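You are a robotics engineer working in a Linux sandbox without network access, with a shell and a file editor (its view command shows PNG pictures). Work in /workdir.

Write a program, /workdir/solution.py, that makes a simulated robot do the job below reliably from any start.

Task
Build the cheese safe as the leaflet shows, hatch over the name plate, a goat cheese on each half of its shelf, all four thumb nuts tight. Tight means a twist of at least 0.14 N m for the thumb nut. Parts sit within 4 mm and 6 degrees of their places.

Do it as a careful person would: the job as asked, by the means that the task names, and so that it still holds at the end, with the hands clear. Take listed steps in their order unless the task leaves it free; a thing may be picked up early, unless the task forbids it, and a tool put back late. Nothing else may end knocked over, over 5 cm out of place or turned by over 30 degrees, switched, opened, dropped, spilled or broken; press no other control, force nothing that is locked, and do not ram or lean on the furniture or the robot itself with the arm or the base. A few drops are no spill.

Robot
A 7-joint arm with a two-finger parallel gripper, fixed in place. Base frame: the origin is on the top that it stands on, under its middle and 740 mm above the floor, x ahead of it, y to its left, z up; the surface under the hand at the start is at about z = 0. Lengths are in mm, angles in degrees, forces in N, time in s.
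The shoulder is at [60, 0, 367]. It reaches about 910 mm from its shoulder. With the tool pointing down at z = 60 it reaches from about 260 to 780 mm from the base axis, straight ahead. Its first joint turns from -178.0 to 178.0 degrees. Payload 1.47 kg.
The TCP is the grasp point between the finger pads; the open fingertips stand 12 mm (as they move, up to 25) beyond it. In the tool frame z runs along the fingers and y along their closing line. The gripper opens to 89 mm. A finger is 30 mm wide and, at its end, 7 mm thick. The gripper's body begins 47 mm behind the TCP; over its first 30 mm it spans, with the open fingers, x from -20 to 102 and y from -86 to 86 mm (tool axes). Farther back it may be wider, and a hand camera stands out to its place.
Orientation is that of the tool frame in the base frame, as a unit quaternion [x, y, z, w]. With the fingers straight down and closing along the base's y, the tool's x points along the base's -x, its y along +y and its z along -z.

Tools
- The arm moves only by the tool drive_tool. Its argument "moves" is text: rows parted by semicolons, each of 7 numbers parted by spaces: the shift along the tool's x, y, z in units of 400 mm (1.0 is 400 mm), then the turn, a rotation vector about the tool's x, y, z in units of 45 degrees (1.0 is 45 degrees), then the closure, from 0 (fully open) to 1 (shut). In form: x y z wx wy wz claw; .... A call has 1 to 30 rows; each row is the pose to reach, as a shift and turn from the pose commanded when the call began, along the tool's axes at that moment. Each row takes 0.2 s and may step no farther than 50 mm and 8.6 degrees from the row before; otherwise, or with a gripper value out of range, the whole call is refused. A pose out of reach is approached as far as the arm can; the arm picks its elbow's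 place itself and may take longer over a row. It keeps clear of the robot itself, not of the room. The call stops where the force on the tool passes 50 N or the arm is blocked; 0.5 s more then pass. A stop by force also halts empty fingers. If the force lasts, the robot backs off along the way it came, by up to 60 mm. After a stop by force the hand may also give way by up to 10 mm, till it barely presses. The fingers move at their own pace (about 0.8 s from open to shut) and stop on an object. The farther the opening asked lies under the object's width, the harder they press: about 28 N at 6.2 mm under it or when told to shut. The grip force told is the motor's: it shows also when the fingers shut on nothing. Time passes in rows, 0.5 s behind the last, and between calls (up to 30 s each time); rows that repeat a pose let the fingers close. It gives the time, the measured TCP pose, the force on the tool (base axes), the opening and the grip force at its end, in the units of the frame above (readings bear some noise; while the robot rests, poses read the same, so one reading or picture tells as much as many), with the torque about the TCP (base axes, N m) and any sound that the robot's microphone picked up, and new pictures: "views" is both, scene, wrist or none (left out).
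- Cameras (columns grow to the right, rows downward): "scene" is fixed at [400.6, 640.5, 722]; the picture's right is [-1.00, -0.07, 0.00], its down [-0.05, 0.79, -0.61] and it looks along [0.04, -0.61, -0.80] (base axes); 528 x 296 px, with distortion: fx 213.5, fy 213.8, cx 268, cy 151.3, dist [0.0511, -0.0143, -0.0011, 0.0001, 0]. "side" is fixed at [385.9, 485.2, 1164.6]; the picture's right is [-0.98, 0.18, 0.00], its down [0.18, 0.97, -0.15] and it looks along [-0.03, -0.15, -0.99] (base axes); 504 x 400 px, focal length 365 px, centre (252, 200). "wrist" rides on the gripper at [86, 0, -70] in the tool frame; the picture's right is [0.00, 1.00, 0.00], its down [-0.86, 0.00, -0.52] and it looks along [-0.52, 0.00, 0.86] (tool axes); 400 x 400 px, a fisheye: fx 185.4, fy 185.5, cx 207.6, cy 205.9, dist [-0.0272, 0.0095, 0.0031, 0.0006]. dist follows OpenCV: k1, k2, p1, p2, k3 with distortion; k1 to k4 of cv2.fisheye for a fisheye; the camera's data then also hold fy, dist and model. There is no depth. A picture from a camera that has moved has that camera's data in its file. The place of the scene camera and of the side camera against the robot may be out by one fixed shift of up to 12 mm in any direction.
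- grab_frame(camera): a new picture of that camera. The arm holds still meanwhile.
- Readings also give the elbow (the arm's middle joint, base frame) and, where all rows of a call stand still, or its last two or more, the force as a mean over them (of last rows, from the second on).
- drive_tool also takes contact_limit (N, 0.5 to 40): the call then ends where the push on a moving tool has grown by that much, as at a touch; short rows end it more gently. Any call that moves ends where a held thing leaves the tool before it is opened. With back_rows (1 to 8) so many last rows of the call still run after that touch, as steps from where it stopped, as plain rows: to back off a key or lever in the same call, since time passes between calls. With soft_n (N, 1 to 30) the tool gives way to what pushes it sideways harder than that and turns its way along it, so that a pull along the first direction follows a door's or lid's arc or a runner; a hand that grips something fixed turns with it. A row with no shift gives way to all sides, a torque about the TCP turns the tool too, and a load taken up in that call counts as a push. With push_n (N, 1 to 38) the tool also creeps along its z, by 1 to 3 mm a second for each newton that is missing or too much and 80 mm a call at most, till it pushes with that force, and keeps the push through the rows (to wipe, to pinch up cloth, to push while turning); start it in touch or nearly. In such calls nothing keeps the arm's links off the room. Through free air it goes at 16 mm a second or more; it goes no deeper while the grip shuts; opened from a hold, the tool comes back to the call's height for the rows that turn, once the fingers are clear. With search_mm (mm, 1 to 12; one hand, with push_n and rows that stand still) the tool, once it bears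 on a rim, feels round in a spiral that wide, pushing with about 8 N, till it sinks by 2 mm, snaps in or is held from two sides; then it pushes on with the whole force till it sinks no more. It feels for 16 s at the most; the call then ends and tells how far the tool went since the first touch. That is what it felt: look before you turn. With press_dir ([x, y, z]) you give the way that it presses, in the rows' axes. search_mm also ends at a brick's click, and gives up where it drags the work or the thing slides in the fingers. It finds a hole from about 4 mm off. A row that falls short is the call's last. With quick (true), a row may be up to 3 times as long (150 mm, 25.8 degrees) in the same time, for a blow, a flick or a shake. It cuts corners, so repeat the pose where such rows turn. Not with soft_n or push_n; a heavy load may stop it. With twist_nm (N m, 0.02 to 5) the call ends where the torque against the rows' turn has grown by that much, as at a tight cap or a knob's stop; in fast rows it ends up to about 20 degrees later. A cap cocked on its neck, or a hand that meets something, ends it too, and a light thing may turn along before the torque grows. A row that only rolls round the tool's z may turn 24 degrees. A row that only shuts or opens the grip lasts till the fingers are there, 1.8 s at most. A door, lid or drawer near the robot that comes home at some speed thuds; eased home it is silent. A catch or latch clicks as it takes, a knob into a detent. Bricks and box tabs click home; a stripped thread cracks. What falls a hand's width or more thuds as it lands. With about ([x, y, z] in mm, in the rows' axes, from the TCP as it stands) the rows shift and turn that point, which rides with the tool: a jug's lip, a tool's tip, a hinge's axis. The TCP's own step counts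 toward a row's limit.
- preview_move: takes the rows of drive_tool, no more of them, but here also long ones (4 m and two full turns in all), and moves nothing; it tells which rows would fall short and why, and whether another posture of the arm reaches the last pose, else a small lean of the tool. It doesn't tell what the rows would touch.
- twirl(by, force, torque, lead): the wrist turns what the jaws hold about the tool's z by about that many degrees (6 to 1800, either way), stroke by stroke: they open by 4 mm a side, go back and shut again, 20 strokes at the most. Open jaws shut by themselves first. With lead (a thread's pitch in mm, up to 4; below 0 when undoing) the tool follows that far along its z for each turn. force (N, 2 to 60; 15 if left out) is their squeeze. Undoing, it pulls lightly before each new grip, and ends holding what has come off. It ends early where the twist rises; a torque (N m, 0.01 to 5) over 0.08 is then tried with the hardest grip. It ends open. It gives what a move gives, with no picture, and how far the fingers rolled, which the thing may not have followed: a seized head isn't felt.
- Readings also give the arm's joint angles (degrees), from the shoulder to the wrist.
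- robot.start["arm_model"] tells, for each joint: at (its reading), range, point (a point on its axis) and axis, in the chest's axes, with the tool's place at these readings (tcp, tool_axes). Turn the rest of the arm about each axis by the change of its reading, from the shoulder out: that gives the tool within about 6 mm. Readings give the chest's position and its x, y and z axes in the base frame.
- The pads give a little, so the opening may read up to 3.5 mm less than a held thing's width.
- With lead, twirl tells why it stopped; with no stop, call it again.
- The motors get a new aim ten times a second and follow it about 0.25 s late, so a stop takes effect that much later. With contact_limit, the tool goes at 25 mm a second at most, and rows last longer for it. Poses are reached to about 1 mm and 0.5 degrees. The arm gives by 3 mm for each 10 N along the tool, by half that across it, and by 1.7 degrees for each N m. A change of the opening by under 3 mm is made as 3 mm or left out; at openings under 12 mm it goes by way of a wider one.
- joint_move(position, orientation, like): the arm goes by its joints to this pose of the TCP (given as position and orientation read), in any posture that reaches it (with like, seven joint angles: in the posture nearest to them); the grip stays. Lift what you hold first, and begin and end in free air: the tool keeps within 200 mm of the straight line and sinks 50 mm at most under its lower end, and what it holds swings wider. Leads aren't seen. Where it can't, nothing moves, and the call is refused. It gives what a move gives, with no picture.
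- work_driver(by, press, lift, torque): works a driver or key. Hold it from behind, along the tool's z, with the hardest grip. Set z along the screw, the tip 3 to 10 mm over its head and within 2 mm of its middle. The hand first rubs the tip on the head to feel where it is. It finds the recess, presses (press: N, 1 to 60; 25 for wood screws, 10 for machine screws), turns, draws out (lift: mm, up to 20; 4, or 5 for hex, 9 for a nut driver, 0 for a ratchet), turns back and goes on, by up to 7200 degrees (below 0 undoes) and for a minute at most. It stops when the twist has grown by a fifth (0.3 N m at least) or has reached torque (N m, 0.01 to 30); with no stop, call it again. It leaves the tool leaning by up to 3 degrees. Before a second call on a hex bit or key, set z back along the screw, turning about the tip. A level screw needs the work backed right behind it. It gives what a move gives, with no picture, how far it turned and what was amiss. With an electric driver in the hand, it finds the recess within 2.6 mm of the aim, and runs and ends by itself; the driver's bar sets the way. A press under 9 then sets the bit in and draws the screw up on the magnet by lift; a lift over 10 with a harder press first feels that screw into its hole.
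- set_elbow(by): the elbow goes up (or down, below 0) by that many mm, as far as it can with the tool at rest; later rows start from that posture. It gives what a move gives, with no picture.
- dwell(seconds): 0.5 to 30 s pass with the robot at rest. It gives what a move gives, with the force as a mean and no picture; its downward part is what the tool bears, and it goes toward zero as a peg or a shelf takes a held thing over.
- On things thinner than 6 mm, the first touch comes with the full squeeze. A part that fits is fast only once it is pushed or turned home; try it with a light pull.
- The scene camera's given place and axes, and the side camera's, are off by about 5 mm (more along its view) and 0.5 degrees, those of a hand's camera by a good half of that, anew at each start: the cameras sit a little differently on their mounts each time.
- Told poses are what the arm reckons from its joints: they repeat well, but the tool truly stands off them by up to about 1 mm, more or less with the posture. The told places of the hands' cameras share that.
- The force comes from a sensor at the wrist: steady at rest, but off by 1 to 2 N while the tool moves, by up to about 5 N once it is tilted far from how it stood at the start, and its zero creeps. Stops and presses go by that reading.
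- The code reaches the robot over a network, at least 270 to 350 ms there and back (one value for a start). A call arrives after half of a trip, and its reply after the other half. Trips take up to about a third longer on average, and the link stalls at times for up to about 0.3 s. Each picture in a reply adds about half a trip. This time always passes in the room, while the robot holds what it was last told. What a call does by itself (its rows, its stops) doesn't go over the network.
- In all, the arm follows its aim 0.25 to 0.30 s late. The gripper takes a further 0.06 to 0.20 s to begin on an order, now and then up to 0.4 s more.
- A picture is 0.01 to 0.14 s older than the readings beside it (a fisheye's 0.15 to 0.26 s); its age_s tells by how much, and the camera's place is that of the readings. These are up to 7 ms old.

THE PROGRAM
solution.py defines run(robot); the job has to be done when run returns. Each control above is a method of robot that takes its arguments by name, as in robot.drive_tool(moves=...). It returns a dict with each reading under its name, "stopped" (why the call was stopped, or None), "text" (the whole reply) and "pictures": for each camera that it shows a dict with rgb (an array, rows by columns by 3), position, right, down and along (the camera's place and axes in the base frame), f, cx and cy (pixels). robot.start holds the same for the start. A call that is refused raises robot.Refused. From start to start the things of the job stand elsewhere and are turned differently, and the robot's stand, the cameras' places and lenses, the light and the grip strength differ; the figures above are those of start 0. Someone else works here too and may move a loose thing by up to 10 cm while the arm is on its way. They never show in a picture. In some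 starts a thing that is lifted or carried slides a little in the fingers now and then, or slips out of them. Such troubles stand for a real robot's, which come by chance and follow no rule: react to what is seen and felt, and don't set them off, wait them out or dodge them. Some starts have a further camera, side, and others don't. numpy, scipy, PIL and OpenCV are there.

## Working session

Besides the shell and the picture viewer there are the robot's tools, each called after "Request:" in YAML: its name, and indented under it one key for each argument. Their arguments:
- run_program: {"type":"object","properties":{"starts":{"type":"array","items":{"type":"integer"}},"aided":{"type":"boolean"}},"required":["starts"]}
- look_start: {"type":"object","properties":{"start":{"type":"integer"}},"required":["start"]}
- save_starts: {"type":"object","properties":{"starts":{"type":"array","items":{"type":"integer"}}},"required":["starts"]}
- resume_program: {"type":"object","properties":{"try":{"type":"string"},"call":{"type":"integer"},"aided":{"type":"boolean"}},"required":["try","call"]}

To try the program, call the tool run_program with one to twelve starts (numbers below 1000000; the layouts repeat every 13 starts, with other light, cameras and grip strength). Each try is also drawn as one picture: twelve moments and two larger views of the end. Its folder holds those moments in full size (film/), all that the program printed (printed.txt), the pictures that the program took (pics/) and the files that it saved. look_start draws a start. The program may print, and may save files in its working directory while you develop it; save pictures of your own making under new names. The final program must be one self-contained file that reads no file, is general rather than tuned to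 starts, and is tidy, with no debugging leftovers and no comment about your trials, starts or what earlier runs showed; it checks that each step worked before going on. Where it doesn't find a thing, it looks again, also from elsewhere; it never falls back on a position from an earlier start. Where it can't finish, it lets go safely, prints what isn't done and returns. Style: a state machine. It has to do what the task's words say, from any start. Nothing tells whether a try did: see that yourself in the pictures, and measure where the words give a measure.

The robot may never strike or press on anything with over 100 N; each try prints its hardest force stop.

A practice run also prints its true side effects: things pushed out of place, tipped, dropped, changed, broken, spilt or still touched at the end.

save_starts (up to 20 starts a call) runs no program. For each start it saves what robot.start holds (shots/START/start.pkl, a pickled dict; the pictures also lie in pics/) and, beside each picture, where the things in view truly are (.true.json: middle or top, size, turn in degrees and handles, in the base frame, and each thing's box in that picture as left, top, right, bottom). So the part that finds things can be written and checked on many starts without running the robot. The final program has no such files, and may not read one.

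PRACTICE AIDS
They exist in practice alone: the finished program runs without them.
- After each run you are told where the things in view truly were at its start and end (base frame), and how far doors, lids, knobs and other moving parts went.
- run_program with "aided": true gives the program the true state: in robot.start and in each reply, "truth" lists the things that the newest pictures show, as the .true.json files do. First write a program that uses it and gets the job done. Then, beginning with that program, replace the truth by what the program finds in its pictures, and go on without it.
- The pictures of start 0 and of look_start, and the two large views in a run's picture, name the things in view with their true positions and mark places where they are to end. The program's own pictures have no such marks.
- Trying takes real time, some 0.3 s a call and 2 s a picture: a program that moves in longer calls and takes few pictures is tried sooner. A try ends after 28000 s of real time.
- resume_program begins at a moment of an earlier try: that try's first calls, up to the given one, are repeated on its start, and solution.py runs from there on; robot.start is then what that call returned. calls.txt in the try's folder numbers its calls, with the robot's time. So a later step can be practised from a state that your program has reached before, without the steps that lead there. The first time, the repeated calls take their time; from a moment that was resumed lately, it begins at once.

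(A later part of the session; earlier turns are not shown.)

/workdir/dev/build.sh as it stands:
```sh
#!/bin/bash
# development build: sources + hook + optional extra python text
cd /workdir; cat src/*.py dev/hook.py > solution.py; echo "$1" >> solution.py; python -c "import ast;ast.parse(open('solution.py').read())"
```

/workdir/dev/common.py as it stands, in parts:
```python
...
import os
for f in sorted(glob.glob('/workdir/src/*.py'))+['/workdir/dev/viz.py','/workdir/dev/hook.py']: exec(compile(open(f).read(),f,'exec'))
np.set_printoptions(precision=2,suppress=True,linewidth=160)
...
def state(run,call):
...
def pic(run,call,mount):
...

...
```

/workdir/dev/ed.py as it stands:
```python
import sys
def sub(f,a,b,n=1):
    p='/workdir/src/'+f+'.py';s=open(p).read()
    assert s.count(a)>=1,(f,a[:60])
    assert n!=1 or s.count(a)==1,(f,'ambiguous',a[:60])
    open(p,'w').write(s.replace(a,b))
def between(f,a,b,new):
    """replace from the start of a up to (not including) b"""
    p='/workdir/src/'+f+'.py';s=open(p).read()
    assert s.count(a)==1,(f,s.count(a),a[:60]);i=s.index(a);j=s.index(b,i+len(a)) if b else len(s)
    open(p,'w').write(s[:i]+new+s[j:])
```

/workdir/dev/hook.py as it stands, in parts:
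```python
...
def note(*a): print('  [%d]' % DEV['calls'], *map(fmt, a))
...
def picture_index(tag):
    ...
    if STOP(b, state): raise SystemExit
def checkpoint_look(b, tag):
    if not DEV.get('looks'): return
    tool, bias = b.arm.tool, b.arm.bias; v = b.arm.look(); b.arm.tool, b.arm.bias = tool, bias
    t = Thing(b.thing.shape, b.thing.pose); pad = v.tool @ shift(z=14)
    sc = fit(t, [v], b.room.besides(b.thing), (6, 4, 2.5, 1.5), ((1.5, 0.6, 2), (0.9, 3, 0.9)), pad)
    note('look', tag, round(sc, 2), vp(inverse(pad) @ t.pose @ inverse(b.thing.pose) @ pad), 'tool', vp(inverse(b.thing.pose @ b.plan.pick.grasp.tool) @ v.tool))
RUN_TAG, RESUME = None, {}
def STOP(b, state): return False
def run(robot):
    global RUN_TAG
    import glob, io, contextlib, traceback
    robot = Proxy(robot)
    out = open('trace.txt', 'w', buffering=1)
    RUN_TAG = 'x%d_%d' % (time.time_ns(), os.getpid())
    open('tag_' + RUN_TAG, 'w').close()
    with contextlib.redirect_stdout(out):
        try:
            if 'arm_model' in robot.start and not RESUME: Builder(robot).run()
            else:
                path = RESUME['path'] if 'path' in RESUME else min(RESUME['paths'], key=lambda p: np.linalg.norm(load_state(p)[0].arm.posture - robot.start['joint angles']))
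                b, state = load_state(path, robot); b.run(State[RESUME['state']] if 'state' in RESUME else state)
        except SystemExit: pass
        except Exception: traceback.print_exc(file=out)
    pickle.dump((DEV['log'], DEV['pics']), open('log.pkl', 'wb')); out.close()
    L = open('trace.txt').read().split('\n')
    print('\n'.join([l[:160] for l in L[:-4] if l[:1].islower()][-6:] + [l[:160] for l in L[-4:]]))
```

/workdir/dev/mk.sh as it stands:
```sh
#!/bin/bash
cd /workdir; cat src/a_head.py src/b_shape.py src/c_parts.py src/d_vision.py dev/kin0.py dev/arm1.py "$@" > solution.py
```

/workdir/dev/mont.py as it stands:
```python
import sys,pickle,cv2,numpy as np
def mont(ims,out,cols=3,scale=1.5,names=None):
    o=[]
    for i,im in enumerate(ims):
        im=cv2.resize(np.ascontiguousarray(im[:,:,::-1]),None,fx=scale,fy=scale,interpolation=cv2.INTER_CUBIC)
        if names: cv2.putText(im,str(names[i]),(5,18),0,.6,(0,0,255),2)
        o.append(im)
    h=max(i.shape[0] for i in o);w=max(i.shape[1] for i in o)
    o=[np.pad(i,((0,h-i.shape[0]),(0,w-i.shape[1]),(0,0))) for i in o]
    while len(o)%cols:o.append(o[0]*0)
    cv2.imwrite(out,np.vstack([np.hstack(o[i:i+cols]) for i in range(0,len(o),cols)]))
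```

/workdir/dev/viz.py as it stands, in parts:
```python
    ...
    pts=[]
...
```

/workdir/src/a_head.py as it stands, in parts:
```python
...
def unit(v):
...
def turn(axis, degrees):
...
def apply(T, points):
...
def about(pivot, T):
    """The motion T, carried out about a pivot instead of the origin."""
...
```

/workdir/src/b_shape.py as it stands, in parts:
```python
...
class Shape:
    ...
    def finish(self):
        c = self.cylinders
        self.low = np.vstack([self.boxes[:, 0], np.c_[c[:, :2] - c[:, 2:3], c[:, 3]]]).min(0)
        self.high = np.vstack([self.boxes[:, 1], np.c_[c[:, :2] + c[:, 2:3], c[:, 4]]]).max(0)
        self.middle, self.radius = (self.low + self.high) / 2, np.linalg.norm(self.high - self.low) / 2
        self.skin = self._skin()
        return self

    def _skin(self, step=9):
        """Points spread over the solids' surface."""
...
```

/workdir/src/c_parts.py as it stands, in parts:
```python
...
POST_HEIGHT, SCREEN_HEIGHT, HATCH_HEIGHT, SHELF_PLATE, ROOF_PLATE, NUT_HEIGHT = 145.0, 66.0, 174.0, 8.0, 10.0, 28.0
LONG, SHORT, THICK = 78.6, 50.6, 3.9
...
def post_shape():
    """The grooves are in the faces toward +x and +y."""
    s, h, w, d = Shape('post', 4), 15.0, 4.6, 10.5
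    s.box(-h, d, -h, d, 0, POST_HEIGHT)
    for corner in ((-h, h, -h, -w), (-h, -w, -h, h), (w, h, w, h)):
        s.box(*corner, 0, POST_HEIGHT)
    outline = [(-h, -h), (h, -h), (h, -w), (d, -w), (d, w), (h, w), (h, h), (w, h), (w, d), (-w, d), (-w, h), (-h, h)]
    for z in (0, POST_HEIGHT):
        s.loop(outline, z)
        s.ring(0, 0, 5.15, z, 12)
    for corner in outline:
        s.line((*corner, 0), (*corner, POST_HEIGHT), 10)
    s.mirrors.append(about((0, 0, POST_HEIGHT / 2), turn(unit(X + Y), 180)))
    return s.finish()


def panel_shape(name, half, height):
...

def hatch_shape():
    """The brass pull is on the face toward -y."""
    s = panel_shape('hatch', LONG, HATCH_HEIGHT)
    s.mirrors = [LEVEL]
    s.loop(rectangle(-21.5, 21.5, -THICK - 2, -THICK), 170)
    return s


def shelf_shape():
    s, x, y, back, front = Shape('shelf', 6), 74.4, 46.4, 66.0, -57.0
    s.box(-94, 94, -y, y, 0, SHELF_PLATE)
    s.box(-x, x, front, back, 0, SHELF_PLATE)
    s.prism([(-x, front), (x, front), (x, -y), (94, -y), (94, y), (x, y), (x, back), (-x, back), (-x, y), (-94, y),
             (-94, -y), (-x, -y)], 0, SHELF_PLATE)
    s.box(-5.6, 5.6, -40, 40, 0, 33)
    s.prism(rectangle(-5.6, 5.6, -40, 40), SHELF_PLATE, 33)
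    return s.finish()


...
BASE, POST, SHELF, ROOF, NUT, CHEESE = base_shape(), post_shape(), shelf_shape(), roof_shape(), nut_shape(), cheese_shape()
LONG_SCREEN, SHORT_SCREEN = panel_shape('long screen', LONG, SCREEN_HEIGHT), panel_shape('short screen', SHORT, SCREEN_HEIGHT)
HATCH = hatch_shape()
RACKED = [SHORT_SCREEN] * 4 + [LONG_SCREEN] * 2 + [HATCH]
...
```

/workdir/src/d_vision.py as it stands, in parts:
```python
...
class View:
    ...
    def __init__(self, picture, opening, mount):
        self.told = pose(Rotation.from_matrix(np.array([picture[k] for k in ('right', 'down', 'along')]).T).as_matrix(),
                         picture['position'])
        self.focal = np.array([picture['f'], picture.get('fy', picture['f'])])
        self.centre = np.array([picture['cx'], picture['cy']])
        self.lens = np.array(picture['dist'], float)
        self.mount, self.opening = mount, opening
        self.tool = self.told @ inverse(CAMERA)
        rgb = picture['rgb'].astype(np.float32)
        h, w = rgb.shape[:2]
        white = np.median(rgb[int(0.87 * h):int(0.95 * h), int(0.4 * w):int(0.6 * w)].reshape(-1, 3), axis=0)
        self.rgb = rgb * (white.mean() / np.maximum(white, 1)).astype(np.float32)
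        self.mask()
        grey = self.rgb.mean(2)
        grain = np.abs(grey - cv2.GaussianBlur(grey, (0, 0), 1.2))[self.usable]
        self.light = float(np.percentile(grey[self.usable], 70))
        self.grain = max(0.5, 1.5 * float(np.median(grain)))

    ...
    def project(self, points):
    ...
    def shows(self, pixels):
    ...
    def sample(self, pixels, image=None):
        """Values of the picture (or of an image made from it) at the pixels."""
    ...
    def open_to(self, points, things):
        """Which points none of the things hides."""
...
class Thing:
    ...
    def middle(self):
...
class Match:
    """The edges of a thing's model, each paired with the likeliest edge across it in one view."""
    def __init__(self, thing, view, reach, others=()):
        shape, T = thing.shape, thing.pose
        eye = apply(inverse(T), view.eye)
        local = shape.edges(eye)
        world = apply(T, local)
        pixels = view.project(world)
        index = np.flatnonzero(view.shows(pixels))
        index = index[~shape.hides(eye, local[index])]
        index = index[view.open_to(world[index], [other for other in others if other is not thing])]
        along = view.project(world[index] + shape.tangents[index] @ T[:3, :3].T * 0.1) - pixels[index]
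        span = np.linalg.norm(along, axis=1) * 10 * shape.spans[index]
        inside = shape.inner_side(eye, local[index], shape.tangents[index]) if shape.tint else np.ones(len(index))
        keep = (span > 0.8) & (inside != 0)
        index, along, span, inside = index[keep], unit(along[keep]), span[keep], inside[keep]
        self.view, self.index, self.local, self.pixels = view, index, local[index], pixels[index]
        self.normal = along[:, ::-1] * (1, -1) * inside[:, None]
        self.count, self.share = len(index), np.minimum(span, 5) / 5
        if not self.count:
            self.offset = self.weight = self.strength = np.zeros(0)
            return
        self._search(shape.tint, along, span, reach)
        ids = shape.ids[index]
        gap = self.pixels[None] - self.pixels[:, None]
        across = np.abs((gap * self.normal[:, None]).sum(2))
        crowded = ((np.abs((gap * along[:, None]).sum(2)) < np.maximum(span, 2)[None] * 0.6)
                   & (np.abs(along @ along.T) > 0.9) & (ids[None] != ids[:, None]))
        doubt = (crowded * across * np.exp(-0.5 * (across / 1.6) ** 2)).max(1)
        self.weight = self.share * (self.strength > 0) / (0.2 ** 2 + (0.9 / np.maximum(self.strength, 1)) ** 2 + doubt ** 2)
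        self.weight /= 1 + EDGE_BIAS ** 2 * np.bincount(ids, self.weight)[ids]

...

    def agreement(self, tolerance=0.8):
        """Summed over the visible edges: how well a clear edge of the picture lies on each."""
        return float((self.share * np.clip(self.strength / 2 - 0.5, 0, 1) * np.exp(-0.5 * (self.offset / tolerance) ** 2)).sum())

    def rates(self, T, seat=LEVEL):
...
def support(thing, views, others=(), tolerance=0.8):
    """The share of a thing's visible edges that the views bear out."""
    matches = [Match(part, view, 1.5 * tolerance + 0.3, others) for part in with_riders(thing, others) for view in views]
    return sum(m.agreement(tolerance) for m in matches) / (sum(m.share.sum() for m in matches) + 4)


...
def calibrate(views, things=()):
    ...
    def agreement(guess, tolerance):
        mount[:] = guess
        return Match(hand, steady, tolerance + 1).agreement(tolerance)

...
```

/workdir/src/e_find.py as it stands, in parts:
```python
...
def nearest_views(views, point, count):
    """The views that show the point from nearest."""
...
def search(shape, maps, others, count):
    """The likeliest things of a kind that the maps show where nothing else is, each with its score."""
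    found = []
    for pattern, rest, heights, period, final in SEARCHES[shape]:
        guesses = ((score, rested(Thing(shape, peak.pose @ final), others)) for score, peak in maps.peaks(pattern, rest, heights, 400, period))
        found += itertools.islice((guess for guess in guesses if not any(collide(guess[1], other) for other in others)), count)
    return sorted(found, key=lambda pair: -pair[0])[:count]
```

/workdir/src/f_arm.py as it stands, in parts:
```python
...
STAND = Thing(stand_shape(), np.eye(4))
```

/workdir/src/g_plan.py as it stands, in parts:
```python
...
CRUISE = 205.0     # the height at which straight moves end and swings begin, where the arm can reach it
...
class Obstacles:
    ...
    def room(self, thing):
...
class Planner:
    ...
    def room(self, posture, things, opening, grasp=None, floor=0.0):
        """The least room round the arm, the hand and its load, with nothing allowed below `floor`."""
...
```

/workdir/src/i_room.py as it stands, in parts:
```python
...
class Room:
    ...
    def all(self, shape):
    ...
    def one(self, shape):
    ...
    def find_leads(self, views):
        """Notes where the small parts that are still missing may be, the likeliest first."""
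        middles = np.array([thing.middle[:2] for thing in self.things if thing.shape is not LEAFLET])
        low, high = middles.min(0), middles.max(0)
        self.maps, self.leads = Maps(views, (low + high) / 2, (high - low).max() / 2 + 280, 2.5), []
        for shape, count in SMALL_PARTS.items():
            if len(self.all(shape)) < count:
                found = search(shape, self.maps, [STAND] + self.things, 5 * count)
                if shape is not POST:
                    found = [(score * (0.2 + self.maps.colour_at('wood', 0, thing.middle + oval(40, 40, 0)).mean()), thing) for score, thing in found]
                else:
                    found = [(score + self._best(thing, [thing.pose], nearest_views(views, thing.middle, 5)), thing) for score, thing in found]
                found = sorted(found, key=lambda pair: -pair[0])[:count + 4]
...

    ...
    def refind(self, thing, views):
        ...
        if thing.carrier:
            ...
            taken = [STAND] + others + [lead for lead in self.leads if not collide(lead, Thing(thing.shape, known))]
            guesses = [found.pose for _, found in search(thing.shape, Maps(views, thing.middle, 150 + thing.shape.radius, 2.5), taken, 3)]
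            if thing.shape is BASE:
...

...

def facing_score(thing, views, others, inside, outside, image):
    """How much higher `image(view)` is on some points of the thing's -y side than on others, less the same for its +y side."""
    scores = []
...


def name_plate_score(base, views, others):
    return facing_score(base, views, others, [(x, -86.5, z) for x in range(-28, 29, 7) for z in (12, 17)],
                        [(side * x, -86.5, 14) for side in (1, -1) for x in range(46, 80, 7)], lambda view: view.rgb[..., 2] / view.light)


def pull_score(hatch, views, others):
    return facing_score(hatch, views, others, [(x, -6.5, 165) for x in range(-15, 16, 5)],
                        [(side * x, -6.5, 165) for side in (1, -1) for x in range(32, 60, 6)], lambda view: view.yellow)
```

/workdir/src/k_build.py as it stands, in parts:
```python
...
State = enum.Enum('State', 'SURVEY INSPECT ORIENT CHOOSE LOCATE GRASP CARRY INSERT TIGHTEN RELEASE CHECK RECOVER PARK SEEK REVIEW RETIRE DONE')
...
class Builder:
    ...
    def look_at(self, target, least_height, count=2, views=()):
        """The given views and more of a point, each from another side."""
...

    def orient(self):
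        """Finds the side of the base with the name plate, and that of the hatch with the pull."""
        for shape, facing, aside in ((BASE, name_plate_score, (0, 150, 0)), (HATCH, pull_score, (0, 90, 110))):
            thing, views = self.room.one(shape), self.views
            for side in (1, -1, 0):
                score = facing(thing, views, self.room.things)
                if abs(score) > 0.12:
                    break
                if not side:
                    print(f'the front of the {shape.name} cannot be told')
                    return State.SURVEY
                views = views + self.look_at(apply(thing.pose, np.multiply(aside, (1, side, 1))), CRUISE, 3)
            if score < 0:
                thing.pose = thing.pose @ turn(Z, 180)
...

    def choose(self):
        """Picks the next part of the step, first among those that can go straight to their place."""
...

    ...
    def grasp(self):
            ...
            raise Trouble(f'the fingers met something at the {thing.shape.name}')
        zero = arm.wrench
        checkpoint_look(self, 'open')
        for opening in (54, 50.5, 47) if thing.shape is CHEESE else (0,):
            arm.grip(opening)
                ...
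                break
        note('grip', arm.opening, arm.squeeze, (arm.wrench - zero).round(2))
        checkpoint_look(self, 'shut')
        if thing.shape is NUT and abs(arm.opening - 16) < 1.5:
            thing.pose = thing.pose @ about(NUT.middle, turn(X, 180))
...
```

```bash
cd /workdir; cat > dev/t36.py <<'E'
exec(open('/workdir/dev/common.py').read())
def ends(t,V,K,tol=.8):
    M=[Match(t,v,1.5*tol+.3,K) for v in V];a=b=0
    for m in M:
        e=np.abs(t.shape.tangents[m.index,2])<.5
        a+=(m.share*np.clip(m.strength/2-.5,0,1)*np.exp(-.5*(m.offset/tol)**2))[e].sum();b+=m.share[e].sum()
    return round(a/(b+4),2)
for s in (2,8,11,12):
    r='021_start%d'%s
    b=state(r,64)
    print(s,[(l.middle.round(),round(support(l,V:=nearest_views(b.views,l.middle,5),b.room.things),2),ends(l,V,b.room.things)) for l in b.room.leads if l.shape is POST])
    C=[int(l.split(']')[0].split('[')[1]) for l in open('runs/%s/trace.txt'%r) if 'refind post' in l][:4]
    b=state(r,C[-1]+1)
    tag=glob.glob('/workdir/runs/%s/tag_*'%r)[0].split('tag_')[1];I=sorted(picture_index(tag))
    for c,p in zip(C,b.room.all(POST)):
        V=[pic(r,k,b.arm.mount) for k in [k for k in I if k<=c][-2:]]
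        print('   ',p.middle.round(),round(support(p,V,b.room.things),2),ends(p,V,b.room.things))
E
python dev/t36.py | sed 's/array//g; s/np.float64//g; s/np.float32//g'
```

```text
2 [(([246., 484.,  73.]), (0.75), (0.72)), (([509., 309.,  73.]), (0.76), (0.76)), (([530., 239.,  73.]), (0.81), (0.81)), (([297., 190.,  13.]), (0.64), (0.18)), (([523., 102.,  73.]), (0.75), (0.76)), (([265., 222.,  13.]), (0.63), (0.1)), (([278., 209.,  13.]), (0.6), (0.12)), (([216., 272.,  14.]), (0.69), (0.12))]
    [246. 484.  73.] 0.77 0.72
    [509. 309.  74.] 0.7 0.72
    [530. 239.  73.] 0.83 0.78
    [252. 234.  19.] 0.69 0.13
8 [(([197., 409.,  73.]), (0.81), (0.78)), (([139., 337.,  73.]), (0.76), (0.77)), (([507., -21.,  73.]), (0.74), (0.77)), (([321., 165.,  12.]), (0.58), (0.16)), (([288., 198.,  14.]), (0.65), (0.07)), (([439.,  50.,  73.]), (0.75), (0.73)), (([276., 210.,  14.]), (0.63), (0.1)), (([253., 234.,  14.]), (0.6), (0.1))]
    [197. 409.  73.] 0.76 0.75
    [138. 337.  73.] 0.76 0.73
    [508. -22.  72.] 0.74 0.79
    [457. 330.  14.] 0.59 0.05
11 [(([463., 353.,  73.]), (0.8), (0.79)), (([156., 387.,  73.]), (0.78), (0.78)), (([138., 311.,  73.]), (0.75), (0.78)), (([318., 167.,  16.]), (0.62), (0.18)), (([287., 198.,  14.]), (0.63), (0.09)), (([277., 209.,  14.]), (0.63), (0.14)), (([267.,   4.,  73.]), (0.72), (0.73)), (([252., 233.,  13.]), (0.63), (0.12))]
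    [463. 354.  74.] 0.74 0.71
    [156. 387.  73.] 0.79 0.74
    [138. 312.  73.] 0.77 0.73
    [291. 193.  16.] 0.65 0.13
12 [(([ 70., 322.,  14.]), (0.73), (0.67)), (([ 18., 257.,  72.]), (0.77), (0.68)), (([140., 429.,  73.]), (0.76), (0.76)), (([555., 214.,  73.]), (0.75), (0.76)), (([ 70., 359.,  13.]), (0.52), (0.17)), (([100., 316.,  15.]), (0.44), (0.28)), (([307., 208.,  13.]), (0.44), (0.13)), (([463., 226.,  13.]), (0.5), (0.13))]
    [ 70. 322.  15.] 0.91 0.8
    [ 18. 257.  73.] 0.76 0.7
    [140. 429.  73.] 0.72 0.74
    [555. 214.  73.] 0.78 0.71
```

```bash
cd /workdir; cat > /tmp/e.py <<'E'
exec(open('/workdir/dev/ed.py').read())
sub('b_shape',"""        self.skin = self._skin()
        return self
""","""        self.skin = self._skin()
        self.telling = np.ones(len(self.points), bool)  # the edges that other things are least likely to mimic
        return self
""")
sub('c_parts',"""    s.mirrors.append(about((0, 0, POST_HEIGHT / 2), turn(unit(X + Y), 180)))
    return s.finish()
""","""    s.mirrors.append(about((0, 0, POST_HEIGHT / 2), turn(unit(X + Y), 180)))
    s.finish().telling = np.abs(s.tangents[:, 2]) < 0.5
    return s
""")
between('c_parts','def hatch_shape():','def shelf_shape','')
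sub('c_parts',"HATCH = hatch_shape()","HATCH = panel_shape('hatch', LONG, HATCH_HEIGHT)")
sub('d_vision','''    def agreement(self, tolerance=0.8):
        """Summed over the visible edges: how well a clear edge of the picture lies on each."""
        return float((self.share * np.clip(self.strength / 2 - 0.5, 0, 1) * np.exp(-0.5 * (self.offset / tolerance) ** 2)).sum())
''','''    def agreement(self, tolerance):
        """For each visible edge point: how well a clear edge of the picture lies on it."""
        return self.share * np.clip(self.strength / 2 - 0.5, 0, 1) * np.exp(-0.5 * (self.offset / tolerance) ** 2)
''')
sub('d_vision',"""        self.count, self.share = len(index), np.minimum(span, 5) / 5
""","""        self.count, self.share, self.telling = len(index), np.minimum(span, 5) / 5, shape.telling[index]
""")
sub('d_vision',"""    return sum(m.agreement(tolerance) for m in matches) / (sum(m.share.sum() for m in matches) + 4)
""","""    sums = sum((np.c_[m.agreement(tolerance), m.share].T @ np.c_[np.ones(m.count), m.telling] for m in matches), np.zeros((2, 2)))
    every, telling = sums[0] / (sums[1] + 4)
    return float(min(every, telling + 0.15))
""")
sub('d_vision',"tolerance + 1).agreement(tolerance)","tolerance + 1).agreement(tolerance).sum()")
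sub('e_find',"""    return sorted(found, key=lambda pair: -pair[0])[:count]
""","""    return sorted(found, key=lambda pair: -pair[0])
""")
sub('i_room',"search(shape, self.maps, [STAND] + self.things, 5 * count)","search(shape, self.maps, [STAND] + self.things, 10)")
sub('i_room',"2.5), taken, 3)]","2.5), taken, 2)]")
between('i_room','def facing_score',None,'''def name_plate_score(base, views, others):
    """How much more like a pale plate the middle of the base's -y side looks than that of its +y side."""
    plate = [(x, -86.5, z) for x in range(-28, 29, 7) for z in (12, 17)]
    slate = [(side * x, -86.5, 14) for side in (1, -1) for x in range(46, 80, 7)]
    scores = []
    for T in (base.pose, base.pose @ turn(Z, 180)):
        points, total, weights = apply(T, plate + slate), 0.0, 0.05
        for view in views:
            ray, pixels = view.eye - points.mean(0), view.project(points)
            on, beside = np.split(view.shows(pixels) & view.open_to(points, others), [len(plate)])
            if unit(ray) @ T[:3, 1] < -0.3 and on.mean() > 0.5 and beside.mean() > 0.3:
                blue = np.split(view.sample(pixels)[:, 2] / view.light, [len(plate)])
                weight = (unit(ray) @ T[:3, 1] * 300 / np.linalg.norm(ray)) ** 2
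                total, weights = total + weight * (blue[0][on].mean() - blue[1][beside].mean()), weights + weight
        scores.append(total / weights)
    note('facing', np.round(scores, 2))
    return scores[0] - scores[1]


''')
between('k_build','    def orient(self):','    def choose','''    def orient(self):
        """Finds the side of the base with the name plate."""
        base, views = self.room.one(BASE), self.views
        for side in (1, -1, 0):
            score = name_plate_score(base, views, self.room.things)
            if abs(score) > 0.12:
                base.pose, self.oriented = base.pose @ turn(Z, 0 if score > 0 else 180), True
                return State.CHOOSE
            views = views + self.look_at(apply(base.pose, (0, 150 * side, 0)), CRUISE, 3 * abs(side))
        print('the front of the base cannot be told')
        return State.SURVEY

''')
E
python /tmp/e.py; sed -i 's/^        checkpoint_look.*$//' src/k_build.py; python - <<'E'
import re
p='/workdir/src/k_build.py';s=open(p).read()
s=s.replace("        zero = arm.wrench\n\n","        zero = arm.wrench\n").replace("round(2))\n\n        if thing.shape is NUT","round(2))\n        if thing.shape is NUT");open(p,'w').write(s)
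p='/workdir/dev/hook.py';s=open(p).read()
i=s.index('def checkpoint_look');j=s.index('RUN_TAG, RESUME')
s=s[:i]+s[j:]
s=s.replace("    print('\\n'.join([l[:160] for l in L[:-4] if l[:1].islower()][-6:] + [l[:160] for l in L[-4:]]))","    import resource\n    print('\\n'.join([l[:110] for l in L[:-3] if l[:1].islower()][-4:] + [l[:110] for l in L[-3:]]), resource.getrusage(0).ru_maxrss // 1000, 'MB')")
open(p,'w').write(s)
E
dev/build.sh "def STOP(b,state): return state is State.CHOOSE"; python dev/t36.py | sed 's/array//g; s/np.float64//g; s/np.float32//g' | head -5; (while true; do free -m | sed -n 2p; uptime; sleep 30; done > /tmp/mem.log 2>&1 &)
```

```text
2 [(([246., 484.,  73.]), 0.75, (0.72)), (([509., 309.,  73.]), 0.76, (0.76)), (([530., 239.,  73.]), 0.81, (0.81)), (([297., 190.,  13.]), 0.33, (0.18)), (([523., 102.,  73.]), 0.75, (0.76)), (([265., 222.,  13.]), 0.25, (0.1)), (([278., 209.,  13.]), 0.27, (0.12)), (([216., 272.,  14.]), 0.27, (0.12))]
    [246. 484.  73.] 0.77 0.72
    [509. 309.  74.] 0.7 0.72
    [530. 239.  73.] 0.83 0.78
    [252. 234.  19.] 0.28 0.13
```

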